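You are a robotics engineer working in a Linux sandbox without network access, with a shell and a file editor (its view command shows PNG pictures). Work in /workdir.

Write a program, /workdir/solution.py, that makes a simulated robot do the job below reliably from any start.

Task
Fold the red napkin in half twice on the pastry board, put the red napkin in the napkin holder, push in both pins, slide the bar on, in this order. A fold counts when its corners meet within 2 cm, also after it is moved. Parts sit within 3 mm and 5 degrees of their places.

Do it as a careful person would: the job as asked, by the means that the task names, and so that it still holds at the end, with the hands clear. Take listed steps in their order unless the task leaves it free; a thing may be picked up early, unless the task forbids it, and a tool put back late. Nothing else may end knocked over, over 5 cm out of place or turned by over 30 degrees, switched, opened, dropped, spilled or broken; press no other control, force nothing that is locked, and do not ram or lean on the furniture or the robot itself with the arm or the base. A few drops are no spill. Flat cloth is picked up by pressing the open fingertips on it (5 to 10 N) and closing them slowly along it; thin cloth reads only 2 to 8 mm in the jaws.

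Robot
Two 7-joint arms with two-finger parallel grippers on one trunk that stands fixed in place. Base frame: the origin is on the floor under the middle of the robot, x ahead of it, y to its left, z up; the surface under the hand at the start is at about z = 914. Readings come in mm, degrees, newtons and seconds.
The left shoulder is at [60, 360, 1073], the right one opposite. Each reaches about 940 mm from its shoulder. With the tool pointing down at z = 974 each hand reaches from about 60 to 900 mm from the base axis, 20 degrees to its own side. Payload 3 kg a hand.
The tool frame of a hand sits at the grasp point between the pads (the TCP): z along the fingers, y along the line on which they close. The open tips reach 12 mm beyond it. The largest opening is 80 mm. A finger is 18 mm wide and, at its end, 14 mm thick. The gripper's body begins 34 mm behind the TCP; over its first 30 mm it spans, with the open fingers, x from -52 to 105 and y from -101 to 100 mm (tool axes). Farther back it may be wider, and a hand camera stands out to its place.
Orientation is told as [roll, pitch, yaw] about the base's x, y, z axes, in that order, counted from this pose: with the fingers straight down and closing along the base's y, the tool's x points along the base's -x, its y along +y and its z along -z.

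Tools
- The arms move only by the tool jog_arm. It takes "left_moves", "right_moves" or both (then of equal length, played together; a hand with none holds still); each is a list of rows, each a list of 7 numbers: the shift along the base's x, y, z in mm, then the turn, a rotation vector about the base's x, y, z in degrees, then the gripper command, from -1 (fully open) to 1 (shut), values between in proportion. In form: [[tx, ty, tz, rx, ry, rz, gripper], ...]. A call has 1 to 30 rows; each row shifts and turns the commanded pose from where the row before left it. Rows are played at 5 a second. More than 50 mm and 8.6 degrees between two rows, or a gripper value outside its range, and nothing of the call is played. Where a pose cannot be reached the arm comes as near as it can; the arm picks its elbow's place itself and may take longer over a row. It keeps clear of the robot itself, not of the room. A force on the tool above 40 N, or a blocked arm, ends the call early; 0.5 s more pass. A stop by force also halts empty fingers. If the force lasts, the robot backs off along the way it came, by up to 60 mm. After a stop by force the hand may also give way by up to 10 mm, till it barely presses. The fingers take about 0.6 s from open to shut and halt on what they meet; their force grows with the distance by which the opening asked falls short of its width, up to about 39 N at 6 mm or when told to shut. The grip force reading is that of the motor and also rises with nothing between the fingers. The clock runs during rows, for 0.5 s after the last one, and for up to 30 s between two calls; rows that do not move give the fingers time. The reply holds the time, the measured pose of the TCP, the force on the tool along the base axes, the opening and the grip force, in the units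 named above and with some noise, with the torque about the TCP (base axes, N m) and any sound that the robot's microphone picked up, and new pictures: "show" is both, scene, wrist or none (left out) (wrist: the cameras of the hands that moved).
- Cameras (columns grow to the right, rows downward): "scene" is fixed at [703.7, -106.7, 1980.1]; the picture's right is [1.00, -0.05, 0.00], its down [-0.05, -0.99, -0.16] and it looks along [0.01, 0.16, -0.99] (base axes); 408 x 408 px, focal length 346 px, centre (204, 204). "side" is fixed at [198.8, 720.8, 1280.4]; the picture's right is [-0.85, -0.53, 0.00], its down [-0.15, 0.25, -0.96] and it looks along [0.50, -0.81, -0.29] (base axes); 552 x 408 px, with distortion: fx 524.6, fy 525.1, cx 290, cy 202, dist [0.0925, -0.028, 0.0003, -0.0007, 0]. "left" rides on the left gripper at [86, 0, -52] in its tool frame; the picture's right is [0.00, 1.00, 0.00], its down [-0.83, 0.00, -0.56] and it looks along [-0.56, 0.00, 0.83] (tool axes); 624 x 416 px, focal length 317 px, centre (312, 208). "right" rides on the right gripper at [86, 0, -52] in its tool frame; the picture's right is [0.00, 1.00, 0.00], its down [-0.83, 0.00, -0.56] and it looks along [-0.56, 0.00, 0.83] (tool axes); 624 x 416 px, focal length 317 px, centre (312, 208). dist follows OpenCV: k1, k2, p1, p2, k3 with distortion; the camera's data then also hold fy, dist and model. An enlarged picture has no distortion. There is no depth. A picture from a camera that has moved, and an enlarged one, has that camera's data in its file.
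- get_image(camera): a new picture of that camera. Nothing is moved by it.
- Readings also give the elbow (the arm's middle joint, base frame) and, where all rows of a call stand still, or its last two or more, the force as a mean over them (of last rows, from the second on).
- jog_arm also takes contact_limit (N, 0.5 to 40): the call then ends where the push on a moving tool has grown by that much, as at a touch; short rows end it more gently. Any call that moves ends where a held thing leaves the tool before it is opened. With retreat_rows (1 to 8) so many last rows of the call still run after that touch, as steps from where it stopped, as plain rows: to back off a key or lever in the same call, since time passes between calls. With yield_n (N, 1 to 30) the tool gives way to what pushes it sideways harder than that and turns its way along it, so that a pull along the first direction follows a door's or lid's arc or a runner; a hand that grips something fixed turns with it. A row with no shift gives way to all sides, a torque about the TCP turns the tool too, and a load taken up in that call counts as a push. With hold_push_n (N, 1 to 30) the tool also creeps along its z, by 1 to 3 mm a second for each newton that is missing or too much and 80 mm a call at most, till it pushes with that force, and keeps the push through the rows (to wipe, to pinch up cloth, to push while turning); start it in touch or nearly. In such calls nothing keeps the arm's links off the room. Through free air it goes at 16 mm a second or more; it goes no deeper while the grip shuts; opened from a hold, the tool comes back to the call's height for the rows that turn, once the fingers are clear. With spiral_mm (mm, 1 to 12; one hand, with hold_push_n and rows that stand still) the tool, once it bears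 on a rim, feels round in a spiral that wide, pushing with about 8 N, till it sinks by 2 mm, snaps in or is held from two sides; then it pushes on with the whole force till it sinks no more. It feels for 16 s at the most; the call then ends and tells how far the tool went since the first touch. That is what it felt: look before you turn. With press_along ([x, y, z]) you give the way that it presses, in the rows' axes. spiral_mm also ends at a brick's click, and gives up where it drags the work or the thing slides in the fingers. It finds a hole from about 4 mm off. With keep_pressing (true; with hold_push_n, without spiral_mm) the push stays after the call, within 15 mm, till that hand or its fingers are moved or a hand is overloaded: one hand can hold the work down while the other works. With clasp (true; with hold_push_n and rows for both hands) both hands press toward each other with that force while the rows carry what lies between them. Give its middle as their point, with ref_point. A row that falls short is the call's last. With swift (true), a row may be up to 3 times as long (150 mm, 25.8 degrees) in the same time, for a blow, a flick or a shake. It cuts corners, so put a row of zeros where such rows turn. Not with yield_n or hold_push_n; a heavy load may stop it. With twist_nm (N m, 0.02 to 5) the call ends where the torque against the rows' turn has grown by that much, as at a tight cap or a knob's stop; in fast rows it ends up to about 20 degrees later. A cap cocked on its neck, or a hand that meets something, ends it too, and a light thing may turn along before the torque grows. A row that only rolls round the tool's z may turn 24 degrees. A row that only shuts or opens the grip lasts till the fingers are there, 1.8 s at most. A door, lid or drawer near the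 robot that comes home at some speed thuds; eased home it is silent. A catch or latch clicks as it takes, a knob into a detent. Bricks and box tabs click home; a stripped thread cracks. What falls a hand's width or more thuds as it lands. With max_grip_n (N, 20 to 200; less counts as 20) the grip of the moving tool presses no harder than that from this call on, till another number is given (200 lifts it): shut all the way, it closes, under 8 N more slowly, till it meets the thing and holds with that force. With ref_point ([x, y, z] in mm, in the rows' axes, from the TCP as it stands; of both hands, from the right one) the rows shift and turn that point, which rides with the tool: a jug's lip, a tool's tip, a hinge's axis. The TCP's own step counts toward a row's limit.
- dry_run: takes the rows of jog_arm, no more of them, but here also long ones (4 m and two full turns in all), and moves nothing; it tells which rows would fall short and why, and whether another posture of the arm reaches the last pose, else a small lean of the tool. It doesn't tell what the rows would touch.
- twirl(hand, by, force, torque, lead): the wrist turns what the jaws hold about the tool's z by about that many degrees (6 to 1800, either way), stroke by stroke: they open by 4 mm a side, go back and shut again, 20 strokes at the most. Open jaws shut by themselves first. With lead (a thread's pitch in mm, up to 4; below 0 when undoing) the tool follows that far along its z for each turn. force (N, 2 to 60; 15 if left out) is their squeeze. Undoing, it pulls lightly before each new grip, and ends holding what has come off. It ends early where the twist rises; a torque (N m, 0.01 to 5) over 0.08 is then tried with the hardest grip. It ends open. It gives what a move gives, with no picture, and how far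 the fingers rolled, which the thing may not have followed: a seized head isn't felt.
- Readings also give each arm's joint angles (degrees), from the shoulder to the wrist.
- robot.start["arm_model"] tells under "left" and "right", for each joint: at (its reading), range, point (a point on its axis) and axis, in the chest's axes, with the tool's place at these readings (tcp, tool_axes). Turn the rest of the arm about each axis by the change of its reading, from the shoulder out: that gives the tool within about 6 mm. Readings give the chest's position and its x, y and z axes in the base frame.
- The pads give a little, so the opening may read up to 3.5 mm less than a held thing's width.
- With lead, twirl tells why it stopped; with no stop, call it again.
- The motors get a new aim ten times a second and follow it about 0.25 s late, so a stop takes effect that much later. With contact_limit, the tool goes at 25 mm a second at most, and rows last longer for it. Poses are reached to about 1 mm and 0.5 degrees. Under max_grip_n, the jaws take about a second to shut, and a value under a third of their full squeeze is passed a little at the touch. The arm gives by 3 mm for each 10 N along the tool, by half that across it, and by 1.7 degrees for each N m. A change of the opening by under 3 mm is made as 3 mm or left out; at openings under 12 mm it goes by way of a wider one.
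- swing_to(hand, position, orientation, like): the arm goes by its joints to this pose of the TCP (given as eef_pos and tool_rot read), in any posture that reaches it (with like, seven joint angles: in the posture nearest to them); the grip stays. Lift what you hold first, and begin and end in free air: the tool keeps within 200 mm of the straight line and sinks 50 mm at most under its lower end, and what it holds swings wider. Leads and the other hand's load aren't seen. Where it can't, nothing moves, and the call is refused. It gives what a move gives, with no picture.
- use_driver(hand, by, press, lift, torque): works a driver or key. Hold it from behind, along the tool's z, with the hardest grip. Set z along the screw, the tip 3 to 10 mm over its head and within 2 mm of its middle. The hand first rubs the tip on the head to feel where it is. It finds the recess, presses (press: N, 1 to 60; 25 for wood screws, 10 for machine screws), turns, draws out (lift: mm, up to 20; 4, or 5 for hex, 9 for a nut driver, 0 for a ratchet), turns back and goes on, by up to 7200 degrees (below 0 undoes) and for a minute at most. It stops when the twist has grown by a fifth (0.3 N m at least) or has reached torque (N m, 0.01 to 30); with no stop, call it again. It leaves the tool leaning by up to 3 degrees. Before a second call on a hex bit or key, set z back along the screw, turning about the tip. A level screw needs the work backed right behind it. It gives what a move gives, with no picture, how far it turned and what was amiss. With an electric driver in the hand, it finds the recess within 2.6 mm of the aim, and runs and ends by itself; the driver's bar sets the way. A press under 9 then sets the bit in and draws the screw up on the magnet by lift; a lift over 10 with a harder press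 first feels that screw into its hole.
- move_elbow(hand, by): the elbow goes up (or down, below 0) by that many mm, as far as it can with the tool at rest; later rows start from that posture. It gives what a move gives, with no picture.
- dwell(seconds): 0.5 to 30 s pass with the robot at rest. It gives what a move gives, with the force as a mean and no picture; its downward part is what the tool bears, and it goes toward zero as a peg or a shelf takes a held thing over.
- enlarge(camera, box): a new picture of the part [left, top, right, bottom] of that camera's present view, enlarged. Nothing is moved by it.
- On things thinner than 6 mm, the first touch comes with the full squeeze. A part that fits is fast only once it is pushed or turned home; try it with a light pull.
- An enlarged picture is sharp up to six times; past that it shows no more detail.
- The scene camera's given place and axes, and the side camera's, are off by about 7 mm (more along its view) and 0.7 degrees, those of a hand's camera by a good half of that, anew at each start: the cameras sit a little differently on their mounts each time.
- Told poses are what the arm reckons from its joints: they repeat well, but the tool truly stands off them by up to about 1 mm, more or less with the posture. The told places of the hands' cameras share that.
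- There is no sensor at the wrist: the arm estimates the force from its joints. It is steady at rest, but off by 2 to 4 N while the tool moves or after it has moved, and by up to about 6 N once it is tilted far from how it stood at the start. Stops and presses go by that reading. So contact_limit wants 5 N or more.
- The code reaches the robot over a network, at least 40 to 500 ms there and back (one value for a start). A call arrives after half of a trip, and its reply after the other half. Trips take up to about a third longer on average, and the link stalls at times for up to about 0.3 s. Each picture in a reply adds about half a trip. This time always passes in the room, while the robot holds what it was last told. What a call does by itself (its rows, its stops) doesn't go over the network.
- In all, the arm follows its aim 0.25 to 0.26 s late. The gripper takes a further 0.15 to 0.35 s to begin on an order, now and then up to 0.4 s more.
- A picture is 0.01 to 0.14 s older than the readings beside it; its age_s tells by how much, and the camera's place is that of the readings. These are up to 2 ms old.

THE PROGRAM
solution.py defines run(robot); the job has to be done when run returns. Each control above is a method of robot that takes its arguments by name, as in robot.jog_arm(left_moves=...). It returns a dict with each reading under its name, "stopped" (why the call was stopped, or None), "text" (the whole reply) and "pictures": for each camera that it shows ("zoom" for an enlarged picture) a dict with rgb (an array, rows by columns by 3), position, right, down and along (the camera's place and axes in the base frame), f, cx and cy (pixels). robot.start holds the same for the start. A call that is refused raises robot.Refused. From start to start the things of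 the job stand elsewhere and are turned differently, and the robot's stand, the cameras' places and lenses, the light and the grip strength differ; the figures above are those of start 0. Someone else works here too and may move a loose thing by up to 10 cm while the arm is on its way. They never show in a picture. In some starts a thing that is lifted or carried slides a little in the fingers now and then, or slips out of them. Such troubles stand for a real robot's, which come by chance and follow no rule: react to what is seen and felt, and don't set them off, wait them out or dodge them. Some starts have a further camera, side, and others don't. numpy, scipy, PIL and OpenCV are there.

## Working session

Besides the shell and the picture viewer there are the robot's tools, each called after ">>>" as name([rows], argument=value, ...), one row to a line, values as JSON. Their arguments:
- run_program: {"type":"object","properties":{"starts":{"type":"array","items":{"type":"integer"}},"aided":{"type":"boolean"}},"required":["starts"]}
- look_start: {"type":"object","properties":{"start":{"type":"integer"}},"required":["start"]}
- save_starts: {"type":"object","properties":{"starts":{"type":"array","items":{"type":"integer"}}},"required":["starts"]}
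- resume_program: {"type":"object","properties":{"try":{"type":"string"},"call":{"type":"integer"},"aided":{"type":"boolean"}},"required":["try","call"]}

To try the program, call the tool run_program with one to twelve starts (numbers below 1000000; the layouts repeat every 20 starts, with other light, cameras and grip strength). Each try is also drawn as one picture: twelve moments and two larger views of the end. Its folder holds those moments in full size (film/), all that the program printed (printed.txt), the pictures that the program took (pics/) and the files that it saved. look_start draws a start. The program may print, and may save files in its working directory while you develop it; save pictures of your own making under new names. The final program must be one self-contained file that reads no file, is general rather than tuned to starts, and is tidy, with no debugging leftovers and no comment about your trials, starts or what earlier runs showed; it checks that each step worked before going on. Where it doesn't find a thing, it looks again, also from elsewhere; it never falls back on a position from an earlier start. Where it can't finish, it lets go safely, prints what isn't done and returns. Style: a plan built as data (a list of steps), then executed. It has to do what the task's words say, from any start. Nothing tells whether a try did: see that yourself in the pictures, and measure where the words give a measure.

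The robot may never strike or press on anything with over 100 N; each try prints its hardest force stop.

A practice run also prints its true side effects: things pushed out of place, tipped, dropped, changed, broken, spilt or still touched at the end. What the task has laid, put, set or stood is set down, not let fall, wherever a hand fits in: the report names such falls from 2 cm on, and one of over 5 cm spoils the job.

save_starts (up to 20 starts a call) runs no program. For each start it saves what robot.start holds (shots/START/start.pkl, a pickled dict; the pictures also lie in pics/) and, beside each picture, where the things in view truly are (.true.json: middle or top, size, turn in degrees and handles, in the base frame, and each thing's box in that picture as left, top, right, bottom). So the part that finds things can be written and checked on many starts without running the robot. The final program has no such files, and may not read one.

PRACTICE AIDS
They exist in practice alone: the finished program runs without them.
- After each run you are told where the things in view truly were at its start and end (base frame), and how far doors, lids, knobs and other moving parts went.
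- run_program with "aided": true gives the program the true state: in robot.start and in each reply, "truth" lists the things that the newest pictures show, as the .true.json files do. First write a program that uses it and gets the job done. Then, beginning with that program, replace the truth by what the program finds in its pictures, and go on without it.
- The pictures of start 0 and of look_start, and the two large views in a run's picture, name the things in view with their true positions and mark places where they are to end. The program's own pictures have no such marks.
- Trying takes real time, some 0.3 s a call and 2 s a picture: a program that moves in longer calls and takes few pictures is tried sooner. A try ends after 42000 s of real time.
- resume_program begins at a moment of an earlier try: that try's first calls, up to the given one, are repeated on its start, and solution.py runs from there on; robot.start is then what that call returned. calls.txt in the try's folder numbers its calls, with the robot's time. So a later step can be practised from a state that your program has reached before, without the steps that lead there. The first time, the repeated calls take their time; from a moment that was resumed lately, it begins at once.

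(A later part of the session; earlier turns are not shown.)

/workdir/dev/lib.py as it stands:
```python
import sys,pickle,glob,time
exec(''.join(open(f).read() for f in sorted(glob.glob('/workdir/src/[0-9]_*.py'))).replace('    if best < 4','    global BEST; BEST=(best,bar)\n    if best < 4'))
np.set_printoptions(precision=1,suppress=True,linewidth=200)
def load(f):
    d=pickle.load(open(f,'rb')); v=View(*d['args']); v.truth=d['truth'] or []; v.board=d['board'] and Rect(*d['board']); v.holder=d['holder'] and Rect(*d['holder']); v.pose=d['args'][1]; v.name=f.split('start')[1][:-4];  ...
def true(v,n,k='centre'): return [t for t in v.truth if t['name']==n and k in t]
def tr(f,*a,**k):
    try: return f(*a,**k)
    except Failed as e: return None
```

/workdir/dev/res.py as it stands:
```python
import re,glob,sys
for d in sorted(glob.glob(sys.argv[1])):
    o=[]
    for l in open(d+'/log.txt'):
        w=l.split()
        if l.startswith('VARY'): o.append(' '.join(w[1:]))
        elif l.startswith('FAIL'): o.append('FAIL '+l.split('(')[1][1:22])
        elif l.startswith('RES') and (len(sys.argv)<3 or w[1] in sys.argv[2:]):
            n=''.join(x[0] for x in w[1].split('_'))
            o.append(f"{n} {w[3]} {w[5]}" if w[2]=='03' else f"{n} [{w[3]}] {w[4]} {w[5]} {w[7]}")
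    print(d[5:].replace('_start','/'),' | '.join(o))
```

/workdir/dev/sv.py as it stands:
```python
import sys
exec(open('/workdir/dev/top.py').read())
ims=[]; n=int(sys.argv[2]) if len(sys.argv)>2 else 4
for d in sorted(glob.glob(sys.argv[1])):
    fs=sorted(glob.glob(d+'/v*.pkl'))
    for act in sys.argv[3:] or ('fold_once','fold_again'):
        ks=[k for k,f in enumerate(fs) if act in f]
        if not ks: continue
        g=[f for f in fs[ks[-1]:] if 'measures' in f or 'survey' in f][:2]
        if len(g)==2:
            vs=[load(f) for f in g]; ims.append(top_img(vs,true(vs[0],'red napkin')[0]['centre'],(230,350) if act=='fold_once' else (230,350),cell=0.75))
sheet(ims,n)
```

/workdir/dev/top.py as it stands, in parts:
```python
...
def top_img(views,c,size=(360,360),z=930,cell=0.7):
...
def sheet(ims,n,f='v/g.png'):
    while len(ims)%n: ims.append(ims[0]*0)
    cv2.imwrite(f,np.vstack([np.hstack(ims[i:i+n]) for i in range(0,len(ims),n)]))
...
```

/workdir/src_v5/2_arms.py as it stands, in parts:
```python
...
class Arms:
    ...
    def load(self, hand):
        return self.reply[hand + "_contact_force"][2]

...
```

>>> run_program(starts=[20,21,23,26,27,29,31,33,34,35,37,39], aided=true)

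```text
start 20: the program ran to its end; ended at 88 s after 63 calls; force stops 0; side effects: none; picture: runs/032_start20/film.png
truly, at the start (base frame, mm): red napkin middle [755.0, 17.0, 927.0], its own corners [[606.0, 157.0, 915.0], [612.0, -124.0, 915.0], [905.0, -128.0, 927.0], [900.0, 166.0, 927.0]], 97% lying open; pastry board top [809.0, 14.0, 926.0], turned -89.0 degrees; napkin holder top [690.0, -300.0, 922.0], turned 0.0 degrees; weight bar middle [666.0, 314.0, 923.0], turned -3.0 degrees; brass pin middle [647.0, 370.0, 946.0], turned -92.0 degrees; brass pin middle [697.0, 368.0, 946.0], turned -92.0 degrees; napkin holder middle [690.0, -300.0, 927.0], turned 0.0 degrees; bottle stopper middle [661.0, 253.0, 924.0], turned -174.0 degrees; pin block middle [672.0, 369.0, 924.0], turned -2.0 degrees; pastry board middle [809.0, 14.0, 920.0], turned -89.0 degrees; cutlery drawer middle [736.0, -255.0, 786.0], slid to 0.0 (shut 0.0, open 380.0)
truly, at the end (base frame, mm): red napkin middle [729.0, 44.0, 938.0], its own corners [[797.0, 62.0, 927.0], [786.0, -16.0, 927.0], [791.0, -21.0, 927.0], [794.0, 85.0, 927.0]], 17% lying open; pastry board top [809.0, 14.0, 926.0], turned -89.0 degrees; napkin holder top [690.0, -300.0, 922.0], turned 0.0 degrees; weight bar middle [666.0, 314.0, 923.0], turned -3.0 degrees; brass pin middle [647.0, 370.0, 946.0], turned -92.0 degrees; brass pin middle [697.0, 368.0, 946.0], turned -92.0 degrees; bottle stopper middle [661.0, 253.0, 924.0], turned -174.0 degrees; pastry board middle [809.0, 14.0, 920.0], turned -89.0 degrees; napkin holder middle [690.0, -300.0, 927.0], turned 0.0 degrees; pin block middle [672.0, 369.0, 924.0], turned -2.0 degrees; towel drawer middle [737.0, 172.0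, 787.0], slid to 0.0 (shut 0.0, open 380.0); cutlery drawer middle [736.0, -255.0, 786.0], slid to 0.0 (shut 0.0, open 380.0)
truly, parts that move: cutlery drawer slides from 0 (shut) to 380 (open) mm: 0 at the start, 0 to 0 on the way, 0 at the end; towel drawer slides from 0 (shut) to 380 (open) mm: 0 at the start, 0 to 0 on the way, 0 at the end; wrap drawer slides from 0 (shut) to 380 (open) mm: 0 at the start, 0 to 0 on the way, 0 at the end
fold the napkin in half again: a hand fell short of its goal
fold the napkin in half again: the napkin does not lie folded in half
fold the napkin in half again: the napkin does not lie folded in half
Not done: fold the napkin in half again; put the napkin in the holder

start 21: the program ran to its end; ended at 98 s after 64 calls; force stops 0; side effects: none; picture: runs/032_start21/film.png
truly, at the start (base frame, mm): red napkin middle [717.0, -50.0, 925.0], its own corners [[574.0, 98.0, 915.0], [568.0, -184.0, 915.0], [860.0, -201.0, 927.0], [869.0, 93.0, 927.0]], 97% lying open; pastry board top [807.0, -32.0, 926.0], turned -87.0 degrees; napkin holder top [690.0, -350.0, 922.0], turned 0.0 degrees; weight bar middle [697.0, 270.0, 923.0], turned 7.0 degrees; brass pin middle [674.0, 371.0, 946.0], turned -110.0 degrees; brass pin middle [721.0, 354.0, 946.0], turned -110.0 degrees; bottle stopper middle [661.0, 203.0, 924.0], turned -174.0 degrees; pin block middle [697.0, 363.0, 924.0], turned -20.0 degrees; napkin holder middle [690.0, -350.0, 927.0], turned 0.0 degrees; pastry board middle [807.0, -32.0, 920.0], turned -87.0 degrees; towel drawer middle [737.0, 122.0, 787.0], slid to 0.0 (shut 0.0, open 380.0); cutlery drawer middle [736.0, -305.0, 786.0], slid to 0.0 (shut 0.0, open 380.0)
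truly, at the end (base frame, mm): red napkin middle [737.0, 59.0, 939.0], its own corners [[805.0, 68.0, 927.0], [790.0, 53.0, 927.0], [793.0, 15.0, 927.0], [801.0, 73.0, 926.0]], 19% lying open; pastry board top [807.0, -32.0, 926.0], turned -87.0 degrees; napkin holder top [690.0, -350.0, 922.0], turned 0.0 degrees; weight bar middle [697.0, 270.0, 923.0], turned 7.0 degrees; brass pin middle [674.0, 371.0, 946.0], turned -110.0 degrees; brass pin middle [721.0, 354.0, 946.0], turned -110.0 degrees; bottle stopper middle [661.0, 203.0, 924.0], turned -174.0 degrees; pastry board middle [807.0, -32.0, 920.0], turned -87.0 degrees; napkin holder middle [690.0, -350.0, 927.0], turned 0.0 degrees; pin block middle [697.0, 363.0, 924.0], turned -20.0 degrees
truly, parts that move: towel drawer slides from 0 (shut) to 380 (open) mm: 0 at the start, 0 to 0 on the way, 0 at the end; cutlery drawer slides from 0 (shut) to 380 (open) mm: 0 at the start, 0 to 0 on the way, 0 at the end; wrap drawer slides from 0 (shut) to 380 (open) mm: 0 at the start, 0 to 0 on the way, 0 at the end
fold the napkin in half again: a hand fell short of its goal
fold the napkin in half again: the napkin does not lie folded in half
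fold the napkin in half again: the napkin does not lie folded in half
Not done: fold the napkin in half again; put the napkin in the holder

start 23: the program ran to its end; ended at 96 s after 60 calls; force stops 0; side effects: none; picture: runs/032_start23/film.png
truly, at the start (base frame, mm): red napkin middle [757.0, 26.0, 928.0], its own corners [[609.0, 171.0, 927.0], [607.0, -110.0, 927.0], [903.0, -122.0, 927.0], [907.0, 171.0, 927.0]], 98% lying open; pastry board top [743.0, 17.0, 926.0], turned -89.0 degrees; napkin holder top [690.0, -300.0, 922.0], turned 0.0 degrees; weight bar middle [683.0, 329.0, 923.0], turned -3.0 degrees; brass pin middle [636.0, 402.0, 946.0], turned -103.0 degrees; brass pin middle [685.0, 391.0, 946.0], turned -103.0 degrees; pin block middle [661.0, 397.0, 924.0], turned -13.0 degrees; bottle stopper middle [661.0, 254.0, 924.0], turned -174.0 degrees; napkin holder middle [690.0, -300.0, 927.0], turned 0.0 degrees; pastry board middle [743.0, 17.0, 920.0], turned -89.0 degrees
truly, at the end (base frame, mm): red napkin middle [685.0, -286.0, 929.0], its own corners [[755.0, -219.0, 924.0], [705.0, -192.0, 934.0], [758.0, -213.0, 923.0], [753.0, -216.0, 924.0]], 26% lying open; pastry board top [743.0, 15.0, 926.0], turned -89.0 degrees; napkin holder top [690.0, -300.0, 922.0], turned 0.0 degrees; weight bar middle [683.0, 329.0, 923.0], turned -3.0 degrees; brass pin middle [636.0, 402.0, 946.0], turned -103.0 degrees; brass pin middle [685.0, 391.0, 946.0], turned -103.0 degrees; napkin holder middle [690.0, -300.0, 927.0], turned 0.0 degrees; pin block middle [661.0, 397.0, 924.0], turned -13.0 degrees; bottle stopper middle [661.0, 254.0, 924.0], turned -174.0 degrees; cutlery drawer middle [736.0, -255.0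, 786.0], slid to 0.0 (shut 0.0, open 380.0); pastry board middle [743.0, 15.0, 920.0], turned -89.0 degrees; towel drawer middle [737.0, 172.0, 787.0], slid to 0.0 (shut 0.0, open 380.0); wrap drawer middle [740.0, 527.0, 789.0], slid to 0.0 (shut 0.0, open 380.0); tea towel middle [960.0, 502.0, 917.0], its own corners [[793.0, 616.0, 915.0], [795.0, 611.0, 917.0], [802.0, 612.0, 918.0], [806.0, 612.0, 920.0]], 27% lying open
truly, parts that move: cutlery drawer slides from 0 (shut) to 380 (open) mm: 0 at the start, 0 to 0 on the way, 0 at the end; towel drawer slides from 0 (shut) to 380 (open) mm: 0 at the start, 0 to 0 on the way, 0 at the end; wrap drawer slides from 0 (shut) to 380 (open) mm: 0 at the start, 0 to 0 on the way, 0 at the end
Done.

start 26: the program ran to its end; ended at 93 s after 68 calls; force stops 0; side effects: none; picture: runs/032_start26/film.png
truly, at the start (base frame, mm): red napkin middle [724.0, -9.0, 926.0], its own corners [[575.0, 132.0, 915.0], [579.0, -149.0, 915.0], [873.0, -154.0, 927.0], [870.0, 140.0, 927.0]], 97% lying open; pastry board top [807.0, -38.0, 926.0], turned -90.0 degrees; napkin holder top [690.0, -350.0, 922.0], turned 0.0 degrees; weight bar middle [669.0, 257.0, 923.0], turned 4.0 degrees; brass pin middle [705.0, 327.0, 946.0], turned -57.0 degrees; brass pin middle [747.0, 354.0, 946.0], turned -57.0 degrees; bottle stopper middle [661.0, 203.0, 924.0], turned -174.0 degrees; napkin holder middle [690.0, -350.0, 927.0], turned 0.0 degrees; pin block middle [726.0, 341.0, 924.0], turned 33.0 degrees; pastry board middle [807.0, -38.0, 920.0], turned -90.0 degrees; cutlery drawer middle [736.0, -305.0, 786.0], slid to 0.0 (shut 0.0, open 380.0)
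truly, at the end (base frame, mm): red napkin middle [740.0, 32.0, 942.0], its own corners [[804.0, 32.0, 927.0], [801.0, 31.0, 926.0], [804.0, 3.0, 927.0], [801.0, 39.0, 927.0]], 13% lying open; pastry board top [807.0, -38.0, 926.0], turned -90.0 degrees; napkin holder top [690.0, -350.0, 922.0], turned 0.0 degrees; weight bar middle [669.0, 257.0, 923.0], turned 4.0 degrees; brass pin middle [705.0, 327.0, 946.0], turned -57.0 degrees; brass pin middle [747.0, 354.0, 946.0], turned -57.0 degrees; bottle stopper middle [661.0, 203.0, 924.0], turned -174.0 degrees; pastry board middle [807.0, -38.0, 920.0], turned -90.0 degrees; pin block middle [726.0, 341.0, 924.0], turned 33.0 degrees; napkin holder middle [690.0, -350.0, 927.0], turned 0.0 degrees; towel drawer middle [737.0, 122.0, 787.0], slid to 0.0 (shut 0.0, open 380.0); cutlery drawer middle [736.0, -305.0, 786.0], slid to 0.0 (shut 0.0, open 380.0)
truly, parts that move: cutlery drawer slides from 0 (shut) to 380 (open) mm: 0 at the start, 0 to 0 on the way, 0 at the end; towel drawer slides from 0 (shut) to 380 (open) mm: 0 at the start, 0 to 0 on the way, 0 at the end; wrap drawer slides from 0 (shut) to 380 (open) mm: 0 at the start, 0 to 0 on the way, 0 at the end
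fold the napkin in half again: a hand fell short of its goal
fold the napkin in half again: the napkin does not lie folded in half
fold the napkin in half again: the napkin does not lie folded in half
Not done: fold the napkin in half again; put the napkin in the holder

start 27: the program ran to its end; ended at 105 s after 63 calls; force stops 0; side effects: none; picture: runs/032_start27/film.png
truly, at the start (base frame, mm): red napkin middle [752.0, -31.0, 927.0], its own corners [[602.0, 110.0, 920.0], [606.0, -171.0, 927.0], [902.0, -176.0, 927.0], [898.0, 118.0, 927.0]], 98% lying open; pastry board top [784.0, -22.0, 926.0], turned -93.0 degrees; napkin holder top [690.0, -350.0, 922.0], turned 0.0 degrees; weight bar middle [572.0, 313.0, 923.0], turned 88.0 degrees; brass pin middle [673.0, 274.0, 946.0], turned -74.0 degrees; brass pin middle [721.0, 288.0, 946.0], turned -74.0 degrees; bottle stopper middle [661.0, 203.0, 924.0], turned -174.0 degrees; pin block middle [697.0, 281.0, 924.0], turned 16.0 degrees; napkin holder middle [690.0, -350.0, 927.0], turned 0.0 degrees
truly, at the end (base frame, mm): red napkin middle [684.0, -329.0, 928.0], its own corners [[744.0, -250.0, 925.0], [730.0, -248.0, 923.0], [757.0, -254.0, 927.0], [744.0, -264.0, 926.0]], 25% lying open; pastry board top [784.0, -22.0, 926.0], turned -93.0 degrees; napkin holder top [690.0, -350.0, 922.0], turned 0.0 degrees; weight bar middle [572.0, 313.0, 923.0], turned 88.0 degrees; brass pin middle [673.0, 274.0, 946.0], turned -74.0 degrees; brass pin middle [721.0, 288.0, 946.0], turned -74.0 degrees; napkin holder middle [690.0, -350.0, 927.0], turned 0.0 degrees; pin block middle [697.0, 281.0, 924.0], turned 16.0 degrees; bottle stopper middle [661.0, 203.0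, 924.0], turned -174.0 degrees; cutlery drawer middle [736.0, -305.0, 786.0], slid to 0.0 (shut 0.0, open 380.0); wrap drawer middle [740.0, 477.0, 789.0], slid to 0.0 (shut 0.0, open 380.0); pastry board middle [784.0, -22.0, 920.0], turned -93.0 degrees; towel drawer middle [737.0, 122.0, 787.0], slid to 0.0 (shut 0.0, open 380.0); tea towel middle [960.0, 451.0, 917.0], its own corners [[793.0, 565.0, 915.0], [795.0, 561.0, 917.0], [802.0, 562.0, 918.0], [807.0, 562.0, 920.0]], 27% lying open
truly, parts that move: cutlery drawer slides from 0 (shut) to 380 (open) mm: 0 at the start, 0 to 0 on the way, 0 at the end; towel drawer slides from 0 (shut) to 380 (open) mm: 0 at the start, 0 to 0 on the way, 0 at the end; wrap drawer slides from 0 (shut) to 380 (open) mm: 0 at the start, 0 to 0 on the way, 0 at the end
Done.

start 29: the program ran to its end; ended at 103 s after 62 calls; force stops 0; side effects: none; picture: runs/032_start29/film.png
truly, at the start (base frame, mm): red napkin middle [746.0, 9.0, 928.0], its own corners [[603.0, 159.0, 927.0], [591.0, -122.0, 927.0], [887.0, -144.0, 927.0], [901.0, 149.0, 926.0]], 98% lying open; pastry board top [714.0, 13.0, 926.0], turned -91.0 degrees; napkin holder top [690.0, -300.0, 922.0], turned 0.0 degrees; weight bar middle [822.0, 307.0, 923.0], turned 4.0 degrees; brass pin middle [677.0, 406.0, 946.0], turned -117.0 degrees; brass pin middle [722.0, 383.0, 946.0], turned -117.0 degrees; bottle stopper middle [661.0, 253.0, 924.0], turned -174.0 degrees; pin block middle [699.0, 394.0, 924.0], turned -27.0 degrees; napkin holder middle [690.0, -300.0, 927.0], turned 0.0 degrees; pastry board middle [714.0, 13.0, 920.0], turned -91.0 degrees
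truly, at the end (base frame, mm): red napkin middle [694.0, -277.0, 928.0], its own corners [[761.0, -203.0, 923.0], [757.0, -203.0, 923.0], [745.0, -220.0, 922.0], [772.0, -222.0, 923.0]], 24% lying open; pastry board top [714.0, 13.0, 926.0], turned -91.0 degrees; napkin holder top [690.0, -300.0, 922.0], turned 0.0 degrees; weight bar middle [822.0, 307.0, 923.0], turned 4.0 degrees; brass pin middle [677.0, 406.0, 946.0], turned -117.0 degrees; brass pin middle [722.0, 383.0, 946.0], turned -117.0 degrees; napkin holder middle [690.0, -300.0, 927.0], turned 0.0 degrees; bottle stopper middle [661.0, 253.0, 924.0], turned -174.0 degrees; pin block middle [699.0, 394.0, 924.0], turned -27.0 degrees; cutlery drawer middle [736.0, -255.0, 786.0], slid to 0.0 (shut 0.0, open 380.0); pastry board middle [714.0, 13.0, 920.0], turned -91.0 degrees; towel drawer middle [737.0, 172.0, 787.0], slid to 0.0 (shut 0.0, open 380.0); wrap drawer middle [740.0, 527.0, 789.0], slid to 0.0 (shut 0.0, open 380.0); tea towel middle [960.0, 501.0, 917.0], its own corners [[793.0, 615.0, 915.0], [795.0, 611.0, 917.0], [802.0, 612.0, 918.0], [807.0, 612.0, 920.0]], 27% lying open
truly, parts that move: cutlery drawer slides from 0 (shut) to 380 (open) mm: 0 at the start, 0 to 0 on the way, 0 at the end; towel drawer slides from 0 (shut) to 380 (open) mm: 0 at the start, 0 to 0 on the way, 0 at the end; wrap drawer slides from 0 (shut) to 380 (open) mm: 0 at the start, 0 to 0 on the way, 0 at the end
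Done.

start 31: the program ran to its end; ended at 128 s after 62 calls; force stops 0; side effects: none; picture: runs/032_start31/film.png
truly, at the start (base frame, mm): red napkin middle [728.0, 9.0, 928.0], its own corners [[563.0, 133.0, 927.0], [596.0, -146.0, 927.0], [892.0, -120.0, 927.0], [858.0, 172.0, 927.0]], 98% lying open; pastry board top [736.0, 25.0, 926.0], turned -88.0 degrees; napkin holder top [690.0, -300.0, 922.0], turned 0.0 degrees; weight bar middle [727.0, 319.0, 923.0], turned 6.0 degrees; brass pin middle [599.0, 405.0, 946.0], turned -109.0 degrees; brass pin middle [647.0, 388.0, 946.0], turned -109.0 degrees; napkin holder middle [690.0, -300.0, 927.0], turned 0.0 degrees; pin block middle [623.0, 396.0, 924.0], turned -19.0 degrees; bottle stopper middle [661.0, 253.0, 924.0], turned -174.0 degrees; pastry board middle [736.0, 25.0, 920.0], turned -88.0 degrees; cutlery drawer middle [736.0, -255.0, 786.0], slid to 0.0 (shut 0.0, open 380.0)
truly, at the end (base frame, mm): red napkin middle [682.0, -278.0, 927.0], its own corners [[741.0, -196.0, 930.0], [735.0, -196.0, 926.0], [748.0, -200.0, 923.0], [739.0, -209.0, 927.0]], 25% lying open; pastry board top [736.0, 25.0, 926.0], turned -88.0 degrees; napkin holder top [690.0, -300.0, 922.0], turned 0.0 degrees; weight bar middle [727.0, 319.0, 923.0], turned 6.0 degrees; brass pin middle [599.0, 405.0, 946.0], turned -109.0 degrees; brass pin middle [647.0, 388.0, 946.0], turned -109.0 degrees; napkin holder middle [690.0, -300.0, 927.0], turned 0.0 degrees; pin block middle [623.0, 396.0, 924.0], turned -19.0 degrees; bottle stopper middle [661.0, 253.0, 924.0], turned -174.0 degrees; cutlery drawer middle [736.0, -255.0, 786.0], slid to 0.0 (shut 0.0, open 380.0); pastry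 board middle [736.0, 25.0, 920.0], turned -88.0 degrees; towel drawer middle [737.0, 172.0, 787.0], slid to 0.0 (shut 0.0, open 380.0); wrap drawer middle [740.0, 527.0, 789.0], slid to 0.0 (shut 0.0, open 380.0); tea towel middle [960.0, 501.0, 917.0], its own corners [[793.0, 615.0, 915.0], [795.0, 611.0, 917.0], [802.0, 612.0, 918.0], [807.0, 612.0, 920.0]], 27% lying open
truly, parts that move: cutlery drawer slides from 0 (shut) to 380 (open) mm: 0 at the start, 0 to 0 on the way, 0 at the end; towel drawer slides from 0 (shut) to 380 (open) mm: 0 at the start, 0 to 0 on the way, 0 at the end; wrap drawer slides from 0 (shut) to 380 (open) mm: 0 at the start, 0 to 0 on the way, 0 at the end
Done.

start 33: the program ran to its end; ended at 104 s after 61 calls; force stops 0; side effects: none; picture: runs/032_start33/film.png
truly, at the start (base frame, mm): red napkin middle [744.0, -12.0, 928.0], its own corners [[596.0, 133.0, 927.0], [593.0, -148.0, 927.0], [889.0, -161.0, 927.0], [894.0, 132.0, 927.0]], 99% lying open; pastry board top [763.0, -20.0, 926.0], turned -87.0 degrees; napkin holder top [690.0, -350.0, 922.0], turned 0.0 degrees; weight bar middle [701.0, 270.0, 923.0], turned 5.0 degrees; brass pin middle [646.0, 379.0, 946.0], turned -100.0 degrees; brass pin middle [696.0, 371.0, 946.0], turned -100.0 degrees; bottle stopper middle [661.0, 203.0, 924.0], turned -174.0 degrees; pin block middle [671.0, 375.0, 924.0], turned -10.0 degrees; napkin holder middle [690.0, -350.0, 927.0], turned 0.0 degrees; pastry board middle [763.0, -20.0, 920.0], turned -87.0 degrees
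truly, at the end (base frame, mm): red napkin middle [682.0, -332.0, 929.0], its own corners [[751.0, -268.0, 927.0], [715.0, -253.0, 923.0], [692.0, -259.0, 923.0], [760.0, -269.0, 926.0]], 23% lying open; pastry board top [763.0, -20.0, 926.0], turned -87.0 degrees; napkin holder top [690.0, -350.0, 922.0], turned 0.0 degrees; weight bar middle [701.0, 270.0, 923.0], turned 5.0 degrees; brass pin middle [646.0, 379.0, 946.0], turned -100.0 degrees; brass pin middle [696.0, 371.0, 946.0], turned -100.0 degrees; napkin holder middle [690.0, -350.0, 927.0], turned 0.0 degrees; pin block middle [671.0, 375.0, 924.0], turned -10.0 degrees; bottle stopper middle [661.0, 203.0, 924.0], turned -174.0 degrees; pastry board middle [763.0, -20.0, 920.0], turned -87.0 degrees; tea towel middle [960.0, 451.0, 917.0], its own corners [[793.0, 565.0, 915.0], [795.0, 561.0, 917.0], [802.0, 562.0, 918.0], [807.0, 562.0, 920.0]], 27% lying open
truly, parts that move: towel drawer slides from 0 (shut) to 380 (open) mm: 0 at the start, 0 to 0 on the way, 0 at the end; cutlery drawer slides from 0 (shut) to 380 (open) mm: 0 at the start, 0 to 0 on the way, 0 at the end; wrap drawer slides from 0 (shut) to 380 (open) mm: 0 at the start, 0 to 0 on the way, 0 at the end
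Done.

start 34: the program ran to its end; ended at 114 s after 64 calls; force stops 0; side effects: none; picture: runs/032_start34/film.png
truly, at the start (base frame, mm): red napkin middle [747.0, -16.0, 926.0], its own corners [[592.0, 119.0, 915.0], [615.0, -165.0, 915.0], [903.0, -152.0, 927.0], [886.0, 140.0, 927.0]], 96% lying open; pastry board top [817.0, -31.0, 926.0], turned -89.0 degrees; napkin holder top [690.0, -350.0, 922.0], turned 0.0 degrees; weight bar middle [666.0, 273.0, 923.0], turned 1.0 degrees; brass pin middle [682.0, 367.0, 946.0], turned -108.0 degrees; brass pin middle [730.0, 351.0, 946.0], turned -108.0 degrees; bottle stopper middle [661.0, 203.0, 924.0], turned -174.0 degrees; pin block middle [706.0, 359.0, 924.0], turned -18.0 degrees; napkin holder middle [690.0, -350.0, 927.0], turned 0.0 degrees
truly, at the end (base frame, mm): red napkin middle [700.0, -304.0, 932.0], its own corners [[783.0, -204.0, 930.0], [761.0, -330.0, 923.0], [774.0, -337.0, 923.0], [786.0, -216.0, 920.0]], 30% lying open; pastry board top [817.0, -31.0, 926.0], turned -89.0 degrees; napkin holder top [690.0, -350.0, 922.0], turned 0.0 degrees; weight bar middle [666.0, 273.0, 923.0], turned 1.0 degrees; brass pin middle [682.0, 367.0, 946.0], turned -108.0 degrees; brass pin middle [730.0, 351.0, 946.0], turned -108.0 degrees; napkin holder middle [690.0, -350.0, 927.0], turned 0.0 degrees; pin block middle [706.0, 359.0, 924.0], turned -18.0 degrees; bottle stopper middle [661.0, 203.0, 924.0], turned -174.0 degrees; pastry board middle [817.0, -31.0, 920.0], turned -89.0 degrees; tea towel middle [960.0, 451.0, 917.0], its own corners [[793.0, 565.0, 915.0], [795.0, 561.0, 917.0], [802.0, 562.0, 918.0], [807.0, 562.0, 920.0]], 27% lying open
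truly, parts that move: cutlery drawer slides from 0 (shut) to 380 (open) mm: 0 at the start, 0 to 0 on the way, 0 at the end; towel drawer slides from 0 (shut) to 380 (open) mm: 0 at the start, 0 to 0 on the way, 0 at the end; wrap drawer slides from 0 (shut) to 380 (open) mm: 0 at the start, 0 to 0 on the way, 0 at the end
fold the napkin in half again: a hand fell short of its goal
Done.

start 35: the program ran to its end; ended at 82 s after 63 calls; force stops 0; side effects: none; picture: runs/032_start35/film.png
truly, at the start (base frame, mm): red napkin middle [731.0, 3.0, 928.0], its own corners [[590.0, 155.0, 927.0], [574.0, -126.0, 927.0], [869.0, -153.0, 927.0], [888.0, 140.0, 927.0]], 97% lying open; pastry board top [754.0, 20.0, 926.0], turned -90.0 degrees; napkin holder top [690.0, -300.0, 922.0], turned 0.0 degrees; weight bar middle [713.0, 332.0, 923.0], turned -2.0 degrees; brass pin middle [668.0, 390.0, 946.0], turned -91.0 degrees; brass pin middle [718.0, 389.0, 946.0], turned -91.0 degrees; napkin holder middle [690.0, -300.0, 927.0], turned 0.0 degrees; bottle stopper middle [661.0, 253.0, 924.0], turned -174.0 degrees; pastry board middle [754.0, 20.0, 920.0], turned -90.0 degrees; pin block middle [693.0, 390.0, 924.0], turned -1.0 degrees; cutlery drawer middle [736.0, -255.0, 786.0], slid to 0.0 (shut 0.0, open 380.0); towel drawer middle [737.0, 172.0, 787.0], slid to 0.0 (shut 0.0, open 380.0)
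truly, at the end (base frame, mm): red napkin middle [699.0, -44.0, 932.0], its own corners [[761.0, 48.0, 927.0], [765.0, 17.0, 928.0], [775.0, 7.0, 928.0], [772.0, 25.0, 929.0]], 27% lying open; pastry board top [754.0, 20.0, 926.0], turned -90.0 degrees; napkin holder top [690.0, -300.0, 922.0], turned 0.0 degrees; weight bar middle [713.0, 332.0, 923.0], turned -2.0 degrees; brass pin middle [668.0, 390.0, 946.0], turned -91.0 degrees; brass pin middle [718.0, 389.0, 946.0], turned -91.0 degrees; bottle stopper middle [661.0, 253.0, 924.0], turned -174.0 degrees; pastry board middle [754.0, 20.0, 920.0], turned -90.0 degrees; napkin holder middle [690.0, -300.0, 927.0], turned 0.0 degrees; pin block middle [693.0, 390.0, 924.0], turned -1.0 degrees; towel drawer middle [737.0, 172.0, 787.0], slid to 0.0 (shut 0.0, open 380.0); cutlery drawer middle [736.0, -255.0, 786.0], slid to 0.0 (shut 0.0, open 380.0)
truly, parts that move: cutlery drawer slides from 0 (shut) to 380 (open) mm: 0 at the start, 0 to 0 on the way, 0 at the end; towel drawer slides from 0 (shut) to 380 (open) mm: 0 at the start, 0 to 0 on the way, 0 at the end; wrap drawer slides from 0 (shut) to 380 (open) mm: 0 at the start, 0 to 0 on the way, 0 at the end
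fold the napkin in half again: the napkin does not lie folded in half
fold the napkin in half again: the napkin does not lie folded in half
Not done: fold the napkin in half again; put the napkin in the holder

start 37: the program ran to its end; ended at 105 s after 63 calls; force stops 0; side effects: none; picture: runs/032_start37/film.png
truly, at the start (base frame, mm): red napkin middle [758.0, 42.0, 927.0], its own corners [[606.0, 182.0, 927.0], [612.0, -99.0, 927.0], [908.0, -103.0, 927.0], [904.0, 191.0, 927.0]], 98% lying open; pastry board top [742.0, 14.0, 926.0], turned -91.0 degrees; napkin holder top [690.0, -300.0, 922.0], turned 0.0 degrees; weight bar middle [728.0, 302.0, 923.0], turned 1.0 degrees; brass pin middle [608.0, 382.0, 946.0], turned -66.0 degrees; brass pin middle [654.0, 402.0, 946.0], turned -66.0 degrees; bottle stopper middle [661.0, 253.0, 924.0], turned -174.0 degrees; napkin holder middle [690.0, -300.0, 927.0], turned 0.0 degrees; pin block middle [631.0, 392.0, 924.0], turned 24.0 degrees; pastry board middle [742.0, 14.0, 920.0], turned -91.0 degrees
truly, at the end (base frame, mm): red napkin middle [691.0, -293.0, 928.0], its own corners [[756.0, -219.0, 925.0], [749.0, -217.0, 923.0], [768.0, -232.0, 924.0], [771.0, -237.0, 924.0]], 24% lying open; pastry board top [743.0, 14.0, 926.0], turned -91.0 degrees; napkin holder top [690.0, -300.0, 922.0], turned 0.0 degrees; weight bar middle [728.0, 302.0, 923.0], turned 1.0 degrees; brass pin middle [608.0, 382.0, 946.0], turned -66.0 degrees; brass pin middle [654.0, 402.0, 946.0], turned -66.0 degrees; napkin holder middle [690.0, -300.0, 927.0], turned 0.0 degrees; pin block middle [631.0, 392.0, 924.0], turned 24.0 degrees; bottle stopper middle [661.0, 253.0, 924.0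], turned -174.0 degrees; cutlery drawer middle [736.0, -255.0, 786.0], slid to 0.0 (shut 0.0, open 380.0); pastry board middle [743.0, 14.0, 920.0], turned -91.0 degrees; towel drawer middle [737.0, 172.0, 787.0], slid to 0.0 (shut 0.0, open 380.0); wrap drawer middle [740.0, 527.0, 789.0], slid to 0.0 (shut 0.0, open 380.0); tea towel middle [960.0, 501.0, 917.0], its own corners [[793.0, 615.0, 915.0], [795.0, 611.0, 917.0], [802.0, 612.0, 918.0], [807.0, 612.0, 920.0]], 27% lying open
truly, parts that move: cutlery drawer slides from 0 (shut) to 380 (open) mm: 0 at the start, 0 to 0 on the way, 0 at the end; towel drawer slides from 0 (shut) to 380 (open) mm: 0 at the start, 0 to 0 on the way, 0 at the end; wrap drawer slides from 0 (shut) to 380 (open) mm: 0 at the start, 0 to 0 on the way, 0 at the end
Done.

start 39: the program ran to its end; ended at 109 s after 63 calls; force stops 0; side effects: none; picture: runs/032_start39/film.png
truly, at the start (base frame, mm): red napkin middle [737.0, 0.0, 928.0], its own corners [[582.0, 137.0, 927.0], [593.0, -143.0, 927.0], [890.0, -142.0, 927.0], [880.0, 152.0, 927.0]], 98% lying open; pastry board top [768.0, 18.0, 926.0], turned -88.0 degrees; napkin holder top [690.0, -300.0, 922.0], turned 0.0 degrees; weight bar middle [676.0, 331.0, 923.0], turned -1.0 degrees; brass pin middle [695.0, 401.0, 946.0], turned -91.0 degrees; brass pin middle [745.0, 399.0, 946.0], turned -91.0 degrees; bottle stopper middle [661.0, 253.0, 924.0], turned -174.0 degrees; napkin holder middle [690.0, -300.0, 927.0], turned 0.0 degrees; pin block middle [720.0, 400.0, 924.0], turned -1.0 degrees; pastry board middle [768.0, 18.0, 920.0], turned -88.0 degrees; cutlery drawer middle [736.0, -255.0, 786.0], slid to 0.0 (shut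 0.0, open 380.0)
truly, at the end (base frame, mm): red napkin middle [680.0, -299.0, 929.0], its own corners [[738.0, -226.0, 924.0], [706.0, -201.0, 923.0], [711.0, -237.0, 923.0], [732.0, -226.0, 926.0]], 24% lying open; pastry board top [768.0, 18.0, 926.0], turned -88.0 degrees; napkin holder top [690.0, -300.0, 922.0], turned 0.0 degrees; weight bar middle [676.0, 331.0, 923.0], turned -1.0 degrees; brass pin middle [695.0, 401.0, 946.0], turned -91.0 degrees; brass pin middle [745.0, 399.0, 946.0], turned -91.0 degrees; napkin holder middle [690.0, -300.0, 927.0], turned 0.0 degrees; bottle stopper middle [661.0, 253.0, 924.0], turned -174.0 degrees; pin block middle [720.0, 400.0, 924.0], turned -1.0 degrees; cutlery drawer middle [736.0, -255.0, 786.0], slid to 0.0 (shut 0.0, open 380.0); towel drawer middle [737.0, 172.0, 787.0], slid to 0.0 (shut 0.0, open 380.0); pastry board middle [768.0, 18.0, 920.0], turned -88.0 degrees; tea towel middle [960.0, 501.0, 917.0], its own corners [[793.0, 615.0, 915.0], [795.0, 611.0, 917.0], [802.0, 612.0, 918.0], [807.0, 612.0, 920.0]], 27% lying open
truly, parts that move: cutlery drawer slides from 0 (shut) to 380 (open) mm: 0 at the start, 0 to 0 on the way, 0 at the end; towel drawer slides from 0 (shut) to 380 (open) mm: 0 at the start, 0 to 0 on the way, 0 at the end; wrap drawer slides from 0 (shut) to 380 (open) mm: 0 at the start, 0 to 0 on the way, 0 at the end
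Done.
```

```bash
cd /workdir; python3 dev/res.py 'runs/032*'; for d in runs/032*; do echo $d $(grep PROBE $d/log.txt | cut -d' ' -f2); done
```

```text
032/20 0 | fo -4,0,-1 0,6,0 | FAIL a hand fell short of  | fa [34] -7,27,0 -5,0,0 -6,33,4 | FAIL the napkin does not l | fa 3,-23,0 -5,5,0 | FAIL the napkin does not l | fa 3,-23,0 -5,5,0
032/21 1 | fo -3,-3,0 -9,3,0 | FAIL a hand fell short of  | fa [32] -10,17,-2 -9,13,-2 -8,31,-2 | FAIL the napkin does not l | fa [59] 12,53,0 -3,38,0 8,58,-1 | FAIL the napkin does not l | fa [59] 12,53,0 -3,38,0 8,58,-1
032/23 2 | fo -3,-2,-1 -84,57,0 | fa [58] -4,2,1 -52,25,2 -8,7,1 | cn [58] -3,-6,1 -53,21,11 -5,-3,1
032/26 0 | fo -1,3,-1 -3,-1,0 | FAIL a hand fell short of  | fa [27] 5,21,-10 0,15,-13 1,27,-2 | FAIL the napkin does not l | fa [36] 0,29,0 -3,28,-1 -3,36,0 | FAIL the napkin does not l | fa [36] 0,29,0 -3,28,-1 -3,36,0
032/27 1 | fo -3,-1,-1 -38,19,0 | fa [27] -11,10,-2 -25,10,-4 -11,11,-1 | cn [28] -13,4,-2 -27,6,-4 -13,-10,-1
032/29 2 | fo -2,-2,-2 -6,2,0 | fa [30] 14,27,1 7,26,1 17,13,4 | cn [27] 16,17,1 12,17,1 27,-2,1
032/31 0 | fo -3,1,0 -56,31,0 | fa [14] -3,5,2 -13,6,1 -5,7,3 | cn [14] -7,4,7 -13,4,3 -9,-9,4
032/33 1 | fo -1,-10,0 -9,34,0 | fa [72] 60,29,1 25,46,0 65,30,0 | cn [69] 59,-9,4 23,6,0 68,-10,3
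032/34 2 | fo -6,3,0 -1,16,0 | FAIL a hand fell short of  | fa [26] 2,6,0 -6,5,0 1,26,4 | cn -3,12,10 -13,7,0
032/35 0 | fo -3,0,-1 -6,2,0 | fa [43] -14,41,-1 -10,10,0 -3,18,1 | FAIL the napkin does not l | fa [43] -14,41,-1 -10,10,0 -3,18,1 | FAIL the napkin does not l | fa [43] -14,41,-1 -10,10,0 -3,18,1
032/37 1 | fo -4,2,0 -5,3,0 | fa [23] -10,19,1 -15,17,0 3,4,2 | cn [30] -12,13,1 -19,15,-1 3,-5,0
032/39 2 | fo -3,-6,-1 -9,7,0 | fa [45] 24,14,4 -6,42,1 28,13,2 | cn [41] 27,11,1 -5,36,0 21,11,3
runs/032_start20
runs/032_start21
runs/032_start23 8.8 6.0 6.4 69.8
runs/032_start26
runs/032_start27 9.9 8.8 8.8 70.2
runs/032_start29 3.5 2.8 3.1 70.0
runs/032_start31 9.0 3.2 3.2 69.8
runs/032_start33 3.0 3.0 2.6 69.6
runs/032_start34 3.4 3.1 4.0 70.4
runs/032_start35
runs/032_start37 2.8 2.6 2.6 70.3
runs/032_start39 7.8 3.2 3.2 69.7
```

```bash
cd /workdir && python3 dev/sv.py 'runs/032*' 6 fold_once && cp v/g.png v/g1.png && python3 dev/sv.py 'runs/032*' 6 fold_again; grep -A12 "ACT fold_again" runs/032_start29/log.txt | cut -c1-160; grep -A14 "ACT fold_once" runs/032_start23/log.txt | cut -c1-160; grep -B3 -m1 "FAIL" runs/032_start20/log.txt | cut -c1-250
```

```text
ACT fold_again
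  #32 t=49.9/13 | l 601.1,330.1,1090.6 r0,0,-90 F0.3,-1,0.2 g80.1 | r 677,20.8,983.9 r-0,0,-2 F1.4,2.6,0.1 g80.1  
  #33 t=51.0/5 | r 677.4,20.6,944.9 r-0,0,-2 F-1,0.6,0.8 g80.1  
  #34 t=52.2/9 | r 677.6,21,940.2 r0,0,-2 F-1.9,-0.8,8.4 g80.1  
  #35 t=57.8/71 | r 677.6,21.1,940.2 r0,-0,-2 F0.7,0.4,7 g27.6  
  #36 t=59.1/19 | r 677.2,20.9,948 r0,0,-2 F1.1,1.1,0.3 g27.3  
  #37 t=60.3/17 | r 677.2,20.9,948.2 r0,0,-2 F1.1,1.1,0.7 g2.4  
  #38 t=62.8/36 | r 677.8,20.5,1047.8 r0,0,-2 F-0.9,1.1,-1.7 g2.4  
  #39 t=65.0/32 | r 662.1,103.4,1081.8 r12,0,-1 F1.7,1.1,-1.6 g2.4  
  #40 t=70.1/65 | r 658.2,-102.1,946.8 r12,0,-1 F0.3,3.1,0 g2.4  
  #41 t=71.5/16 | r 658.4,-102.2,947 r12,0,-1 F0.2,2.9,-0.3 g50.0  
  #42 t=73.0/5 | r 658,-114,997.5 r12,0,-1 F-0.2,2.3,0.3 g50.0  
      T red napkin 718,38,927 711,37,927 704,11,926 721,24,930 top 959.0 open 0.23
ACT fold_once
  #16 t=21.0/5 | l 757,125.2,982.7 r0,0,-91 F-2,-1.6,-0.7 g80.0 | r 754.7,-68.4,983.2 r0,0,89 F-0.4,-0.4,-0.9 g80.0  
  #17 t=22.0/3 | l 756.8,125.1,944 r0,0,-91 F-0.3,-0.3,-1 g80.0 | r 754.1,-68.5,943.7 r0,0,89 F-0.1,1,1.8 g80.0  
  #18 t=23.3/7 | l 757,125,939.7 r0,0,-91 F-1.2,-0.2,4.2 g80.0 | r 754.3,-68.4,939.1 r0,0,89 F-1.4,-0.7,6.8 g80.0  
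  #19 t=24.1/6 | l 757.1,125,939.6 r0,0,-91 F-2.4,0.1,7.7 g80.0 | r 754.3,-68.4,939.1 r0,0,89 F-1.8,-1.4,9.9 g80.0  
  #20 t=28.2/32 | l 757.3,124.5,939.7 r0,-0,-91 F-2.6,-0.1,8.4 g27.2 | r 754.6,-68.2,939.1 r-0,-0,89 F-1.9,1,10.3 g27.6  
  #21 t=29.4/10 | l 757.2,125.2,946.4 r0,-0,-91 F-1.5,-1.1,-1 g27.0 | r 754.4,-68.8,945.8 r-0,0,89 F-0.8,-0.5,-0.9 g27.6  
  #22 t=30.7/11 | l 757.2,125.5,946.4 r0,0,-91 F-0.7,-0.5,-0.9 g2.0 | r 754.3,-68.6,945.9 r-0,0,89 F-0.8,-0.5,-1 g1.8  
  #23 t=33.7/29 | l 767.6,128.6,1078.8 r12,0,-89 F-1.1,-0.3,-0.3 g2.0 | r 772.8,-76,1080.9 r-12,0,91 F0.4,0.4,-0.8 g1.8  
  #24 t=38.0/41 | l 618.1,125,945.9 r12,0,-89 F0.7,0.3,0.2 g2.0 | r 622.9,-79.4,946.5 r-12,0,91 F0.7,-0.2,0 g1.8  
  #25 t=39.4/15 | l 618.1,125.1,945.9 r12,0,-89 F0.7,0.1,-0.1 g49.6 | r 622.8,-79.9,946.8 r-12,0,91 F1.2,-0.3,0.6 g50.0  
  #26 t=40.9/13 | l 606.1,124.7,995.5 r12,0,-89 F-0.6,1.7,-1.1 g49.6 | r 610.6,-79.8,996.5 r-12,0,91 F1.7,0,-1.6 g50.0  
      T red napkin 739,169,927 659,-69,927 743,-126,927 742,171,928 top 949.0 open 0.46
RES fold_once 03 -3,-2,-1 12 -84,57,0
ACT measures
  #37 t=59.0/39 | r 721.3,20.5,1047.8 r0,0,1 F-1,0.8,0.3 g2.6  
  #38 t=60.6/24 | r 734,52,1059.7 r5,0,1 F-0.9,-0.4,0.6 g2.6  
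   >> right hand out of reach, approached as far as the arm can: row 4 (row 4: the arm is stretched; short by 11.0 mm and 1.0 degrees)
FAIL fold_again Failed('a hand fell short of its goal') Traceback (most recent call last):
  File "/workdir/dev/sv.py", line 12, in <module>
    sheet(ims,n)
    ~~~~~^^^^^^^
  File "<string>", line 20, in sheet
    return _nx.concatenate(arrs, 0, dtype=dtype, casting=casting)
           ~~~~~~~~~~~~~~~^^^^^^^^^^^^^^^^^^^^^^^^^^^^^^^^^^^^^^^
ValueError: need at least one array to concatenate
```

View /workdir/v/g1.png

```text
The path /workdir/v/g1.png does not exist. Please provide a valid path.
```

View /workdir/v/g.png

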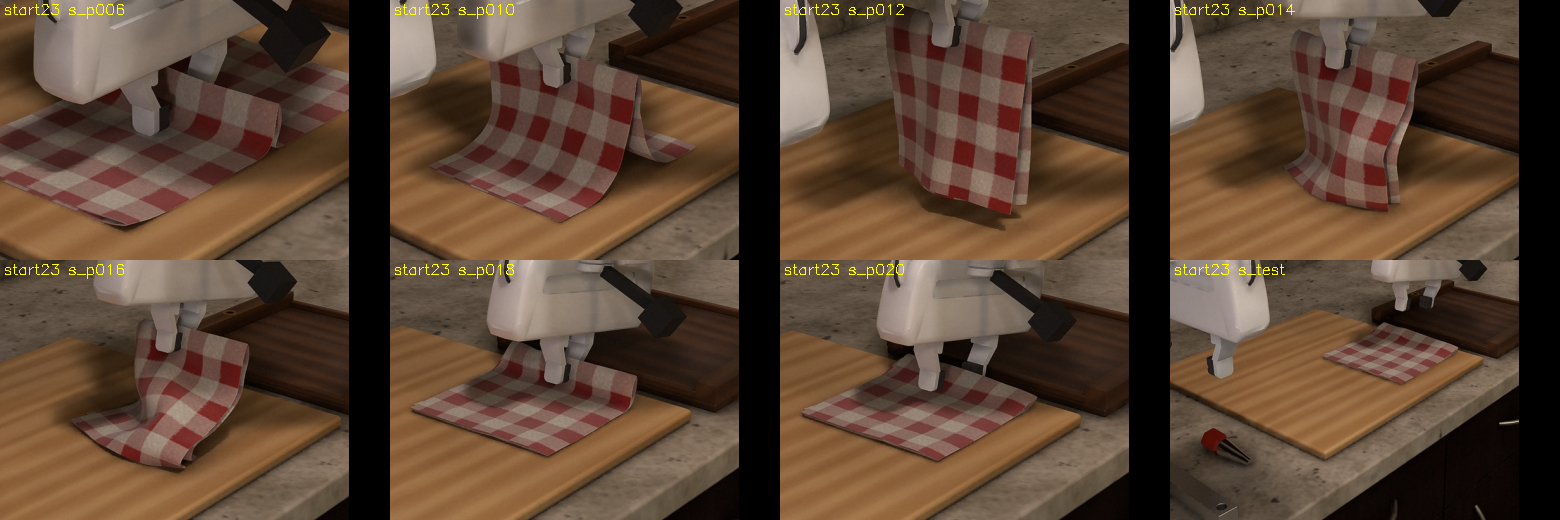

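```bash
cd /workdir && ls runs/032_start29 runs/032_start29/pics runs/032_start29/film; df -h . | tail -1; cat dev/top.py; du -sh runs
```

```text
runs/032_start29:
calls.txt
film
film.png
log.txt
pics
printed.txt
s_carry_napkin.png
s_fold_again.png
s_fold_once.png
solution.py
state_0.pkl
state_12.pkl
state_15.pkl
state_28.pkl
state_31.pkl
state_43.pkl
state_46.pkl
state_48.pkl
v002_calibrate_l.pkl
v002_calibrate_l.png
v003_calibrate_r.pkl
v003_calibrate_r.png
v005_calibrate_l.pkl
v005_calibrate_l.png
v006_calibrate_r.pkl
v006_calibrate_r.png
v008_calibrate_l.pkl
v008_calibrate_l.png
v009_calibrate_r.pkl
v009_calibrate_r.png
v011_calibrate_l.pkl
v011_calibrate_l.png
v012_calibrate_r.pkl
v012_calibrate_r.png
v014_measures_l.pkl
v014_measures_l.png
v015_measures_r.pkl
v015_measures_r.png
v030_measures_l.pkl
v030_measures_l.png
v031_measures_r.pkl
v031_measures_r.png
v045_measures_l.pkl
v045_measures_l.png
v046_measures_r.pkl
v046_measures_r.png
v048_look_for_holder_r.pkl
v048_look_for_holder_r.png

runs/032_start29/film:
00_0s.png
01_6s.png
02_22s.png
03_30s.png
04_35s.png
05_50s.png
06_58s.png
07_70s.png
08_77s.png
09_84s.png
10_100s.png
11_103s.png

runs/032_start29/pics:
000_left.json
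000_left.png
000_right.json
000_right.png
000_scene.json
000_scene.png
000_side.json
000_side.png
002_left.json
002_left.png
003_right.json
003_right.png
005_left.json
005_left.png
006_right.json
006_right.png
009_left.json
009_left.png
010_right.json
010_right.png
012_left.json
012_left.png
013_right.json
013_right.png
016_left.json
016_left.png
017_right.json
017_right.png
034_zoom.json
034_zoom.png
036_left.json
036_left.png
037_right.json
037_right.png
053_zoom.json
053_zoom.png
056_left.json
056_left.png
057_right.json
057_right.png
059_right.json
059_right.png
067_right.json
067_right.png
069_right.json
069_right.png
072_right.json
072_right.png
074_right.json
074_right.png
076_zoom.json
076_zoom.png
/dev/vda        252G  7.1G   75G   9% /
exec(open('/workdir/dev/lib.py').read())
def top_img(views,c,size=(360,360),z=930,cell=0.7):
    a,b=np.meshgrid(np.arange(size[1]/2,-size[1]/2,-cell),np.arange(size[0]/2,-size[0]/2,-cell))
    P=np.dstack([c[0]+b,c[1]+a,np.full(a.shape,z)])
    out=np.zeros(P.shape,np.uint8); best=np.full(a.shape,np.inf)
    for v in views:
        u,w=v.pixel(P).astype(np.float32).transpose(2,0,1)
        im=cv2.remap(v.rgb,u,w,cv2.INTER_CUBIC); seen=cv2.remap(np.ones(v.rgb.shape[:2],np.uint8) if len(views)==1 else v.clear,u,w,cv2.INTER_NEAREST)>0
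        d=np.where(seen,np.linalg.norm(P-v.eye,axis=2),np.inf); out[d<best]=im[d<best]; best=np.minimum(best,d)
    out=np.clip(out*(200/np.percentile(out,98)),0,255).astype(np.uint8)[:,:,::-1].copy()
    for v in views:
        for t in true(v,'red napkin','own_corners'):
            for k,p in enumerate(t['own_corners']):
                q=(int((c[1]+size[1]/2-p[1])/cell),int((c[0]+size[0]/2-p[0])/cell))
                cv2.circle(out,q,2,[(255,0,0),(0,255,0),(0,255,255),(255,0,255)][k],-1)
    cv2.putText(out,views[0].name,(2,12),0,.45,(255,255,255),1)
    return out
def sheet(ims,n,f='v/g.png'):
    while len(ims)%n: ims.append(ims[0]*0)
    cv2.imwrite(f,np.vstack([np.hstack(ims[i:i+n]) for i in range(0,len(ims),n)]))
def surveys(d,size=(340,340),cell=0.8,pat=('survey','measures','lies_')):
    fs=[f for f in sorted(glob.glob(d+'/v*.pkl')) if any(p in f for p in pat)]; ims=[]
    for a,b in zip(fs[::2],fs[1::2]):
        vs=[load(a),load(b)]; ims.append(top_img(vs,true(vs[0],'red napkin')[0]['centre'],size,cell=cell))
    return ims
5.6G	runs
```

```bash
cd /workdir && cat > dev/sv.py <<'E'
"""sv.py glob ncols k [out]: the k-th survey of each run"""
import sys
exec(open('/workdir/dev/top.py').read())
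ims=[]; n=int(sys.argv[2]); k=int(sys.argv[3])
for d in sorted(glob.glob(sys.argv[1])):
    g=[f for f in sorted(glob.glob(d+'/v*.pkl')) if 'measures' in f or 'survey' in f or 'lies_' in f][2*k:2*k+2]
    if len(g)==2:
        vs=[load(f) for f in g]; ims.append(top_img(vs,true(vs[0],'red napkin')[0]['centre'],[(340,340),(190,340),(220,220)][min(k,2)],cell=0.9))
sheet(ims,n,*sys.argv[4:])
E
python3 dev/sv.py 'runs/032*' 4 1 v/g1.png; python3 dev/sv.py 'runs/032*' 6 2
```

```text
(no output)
```

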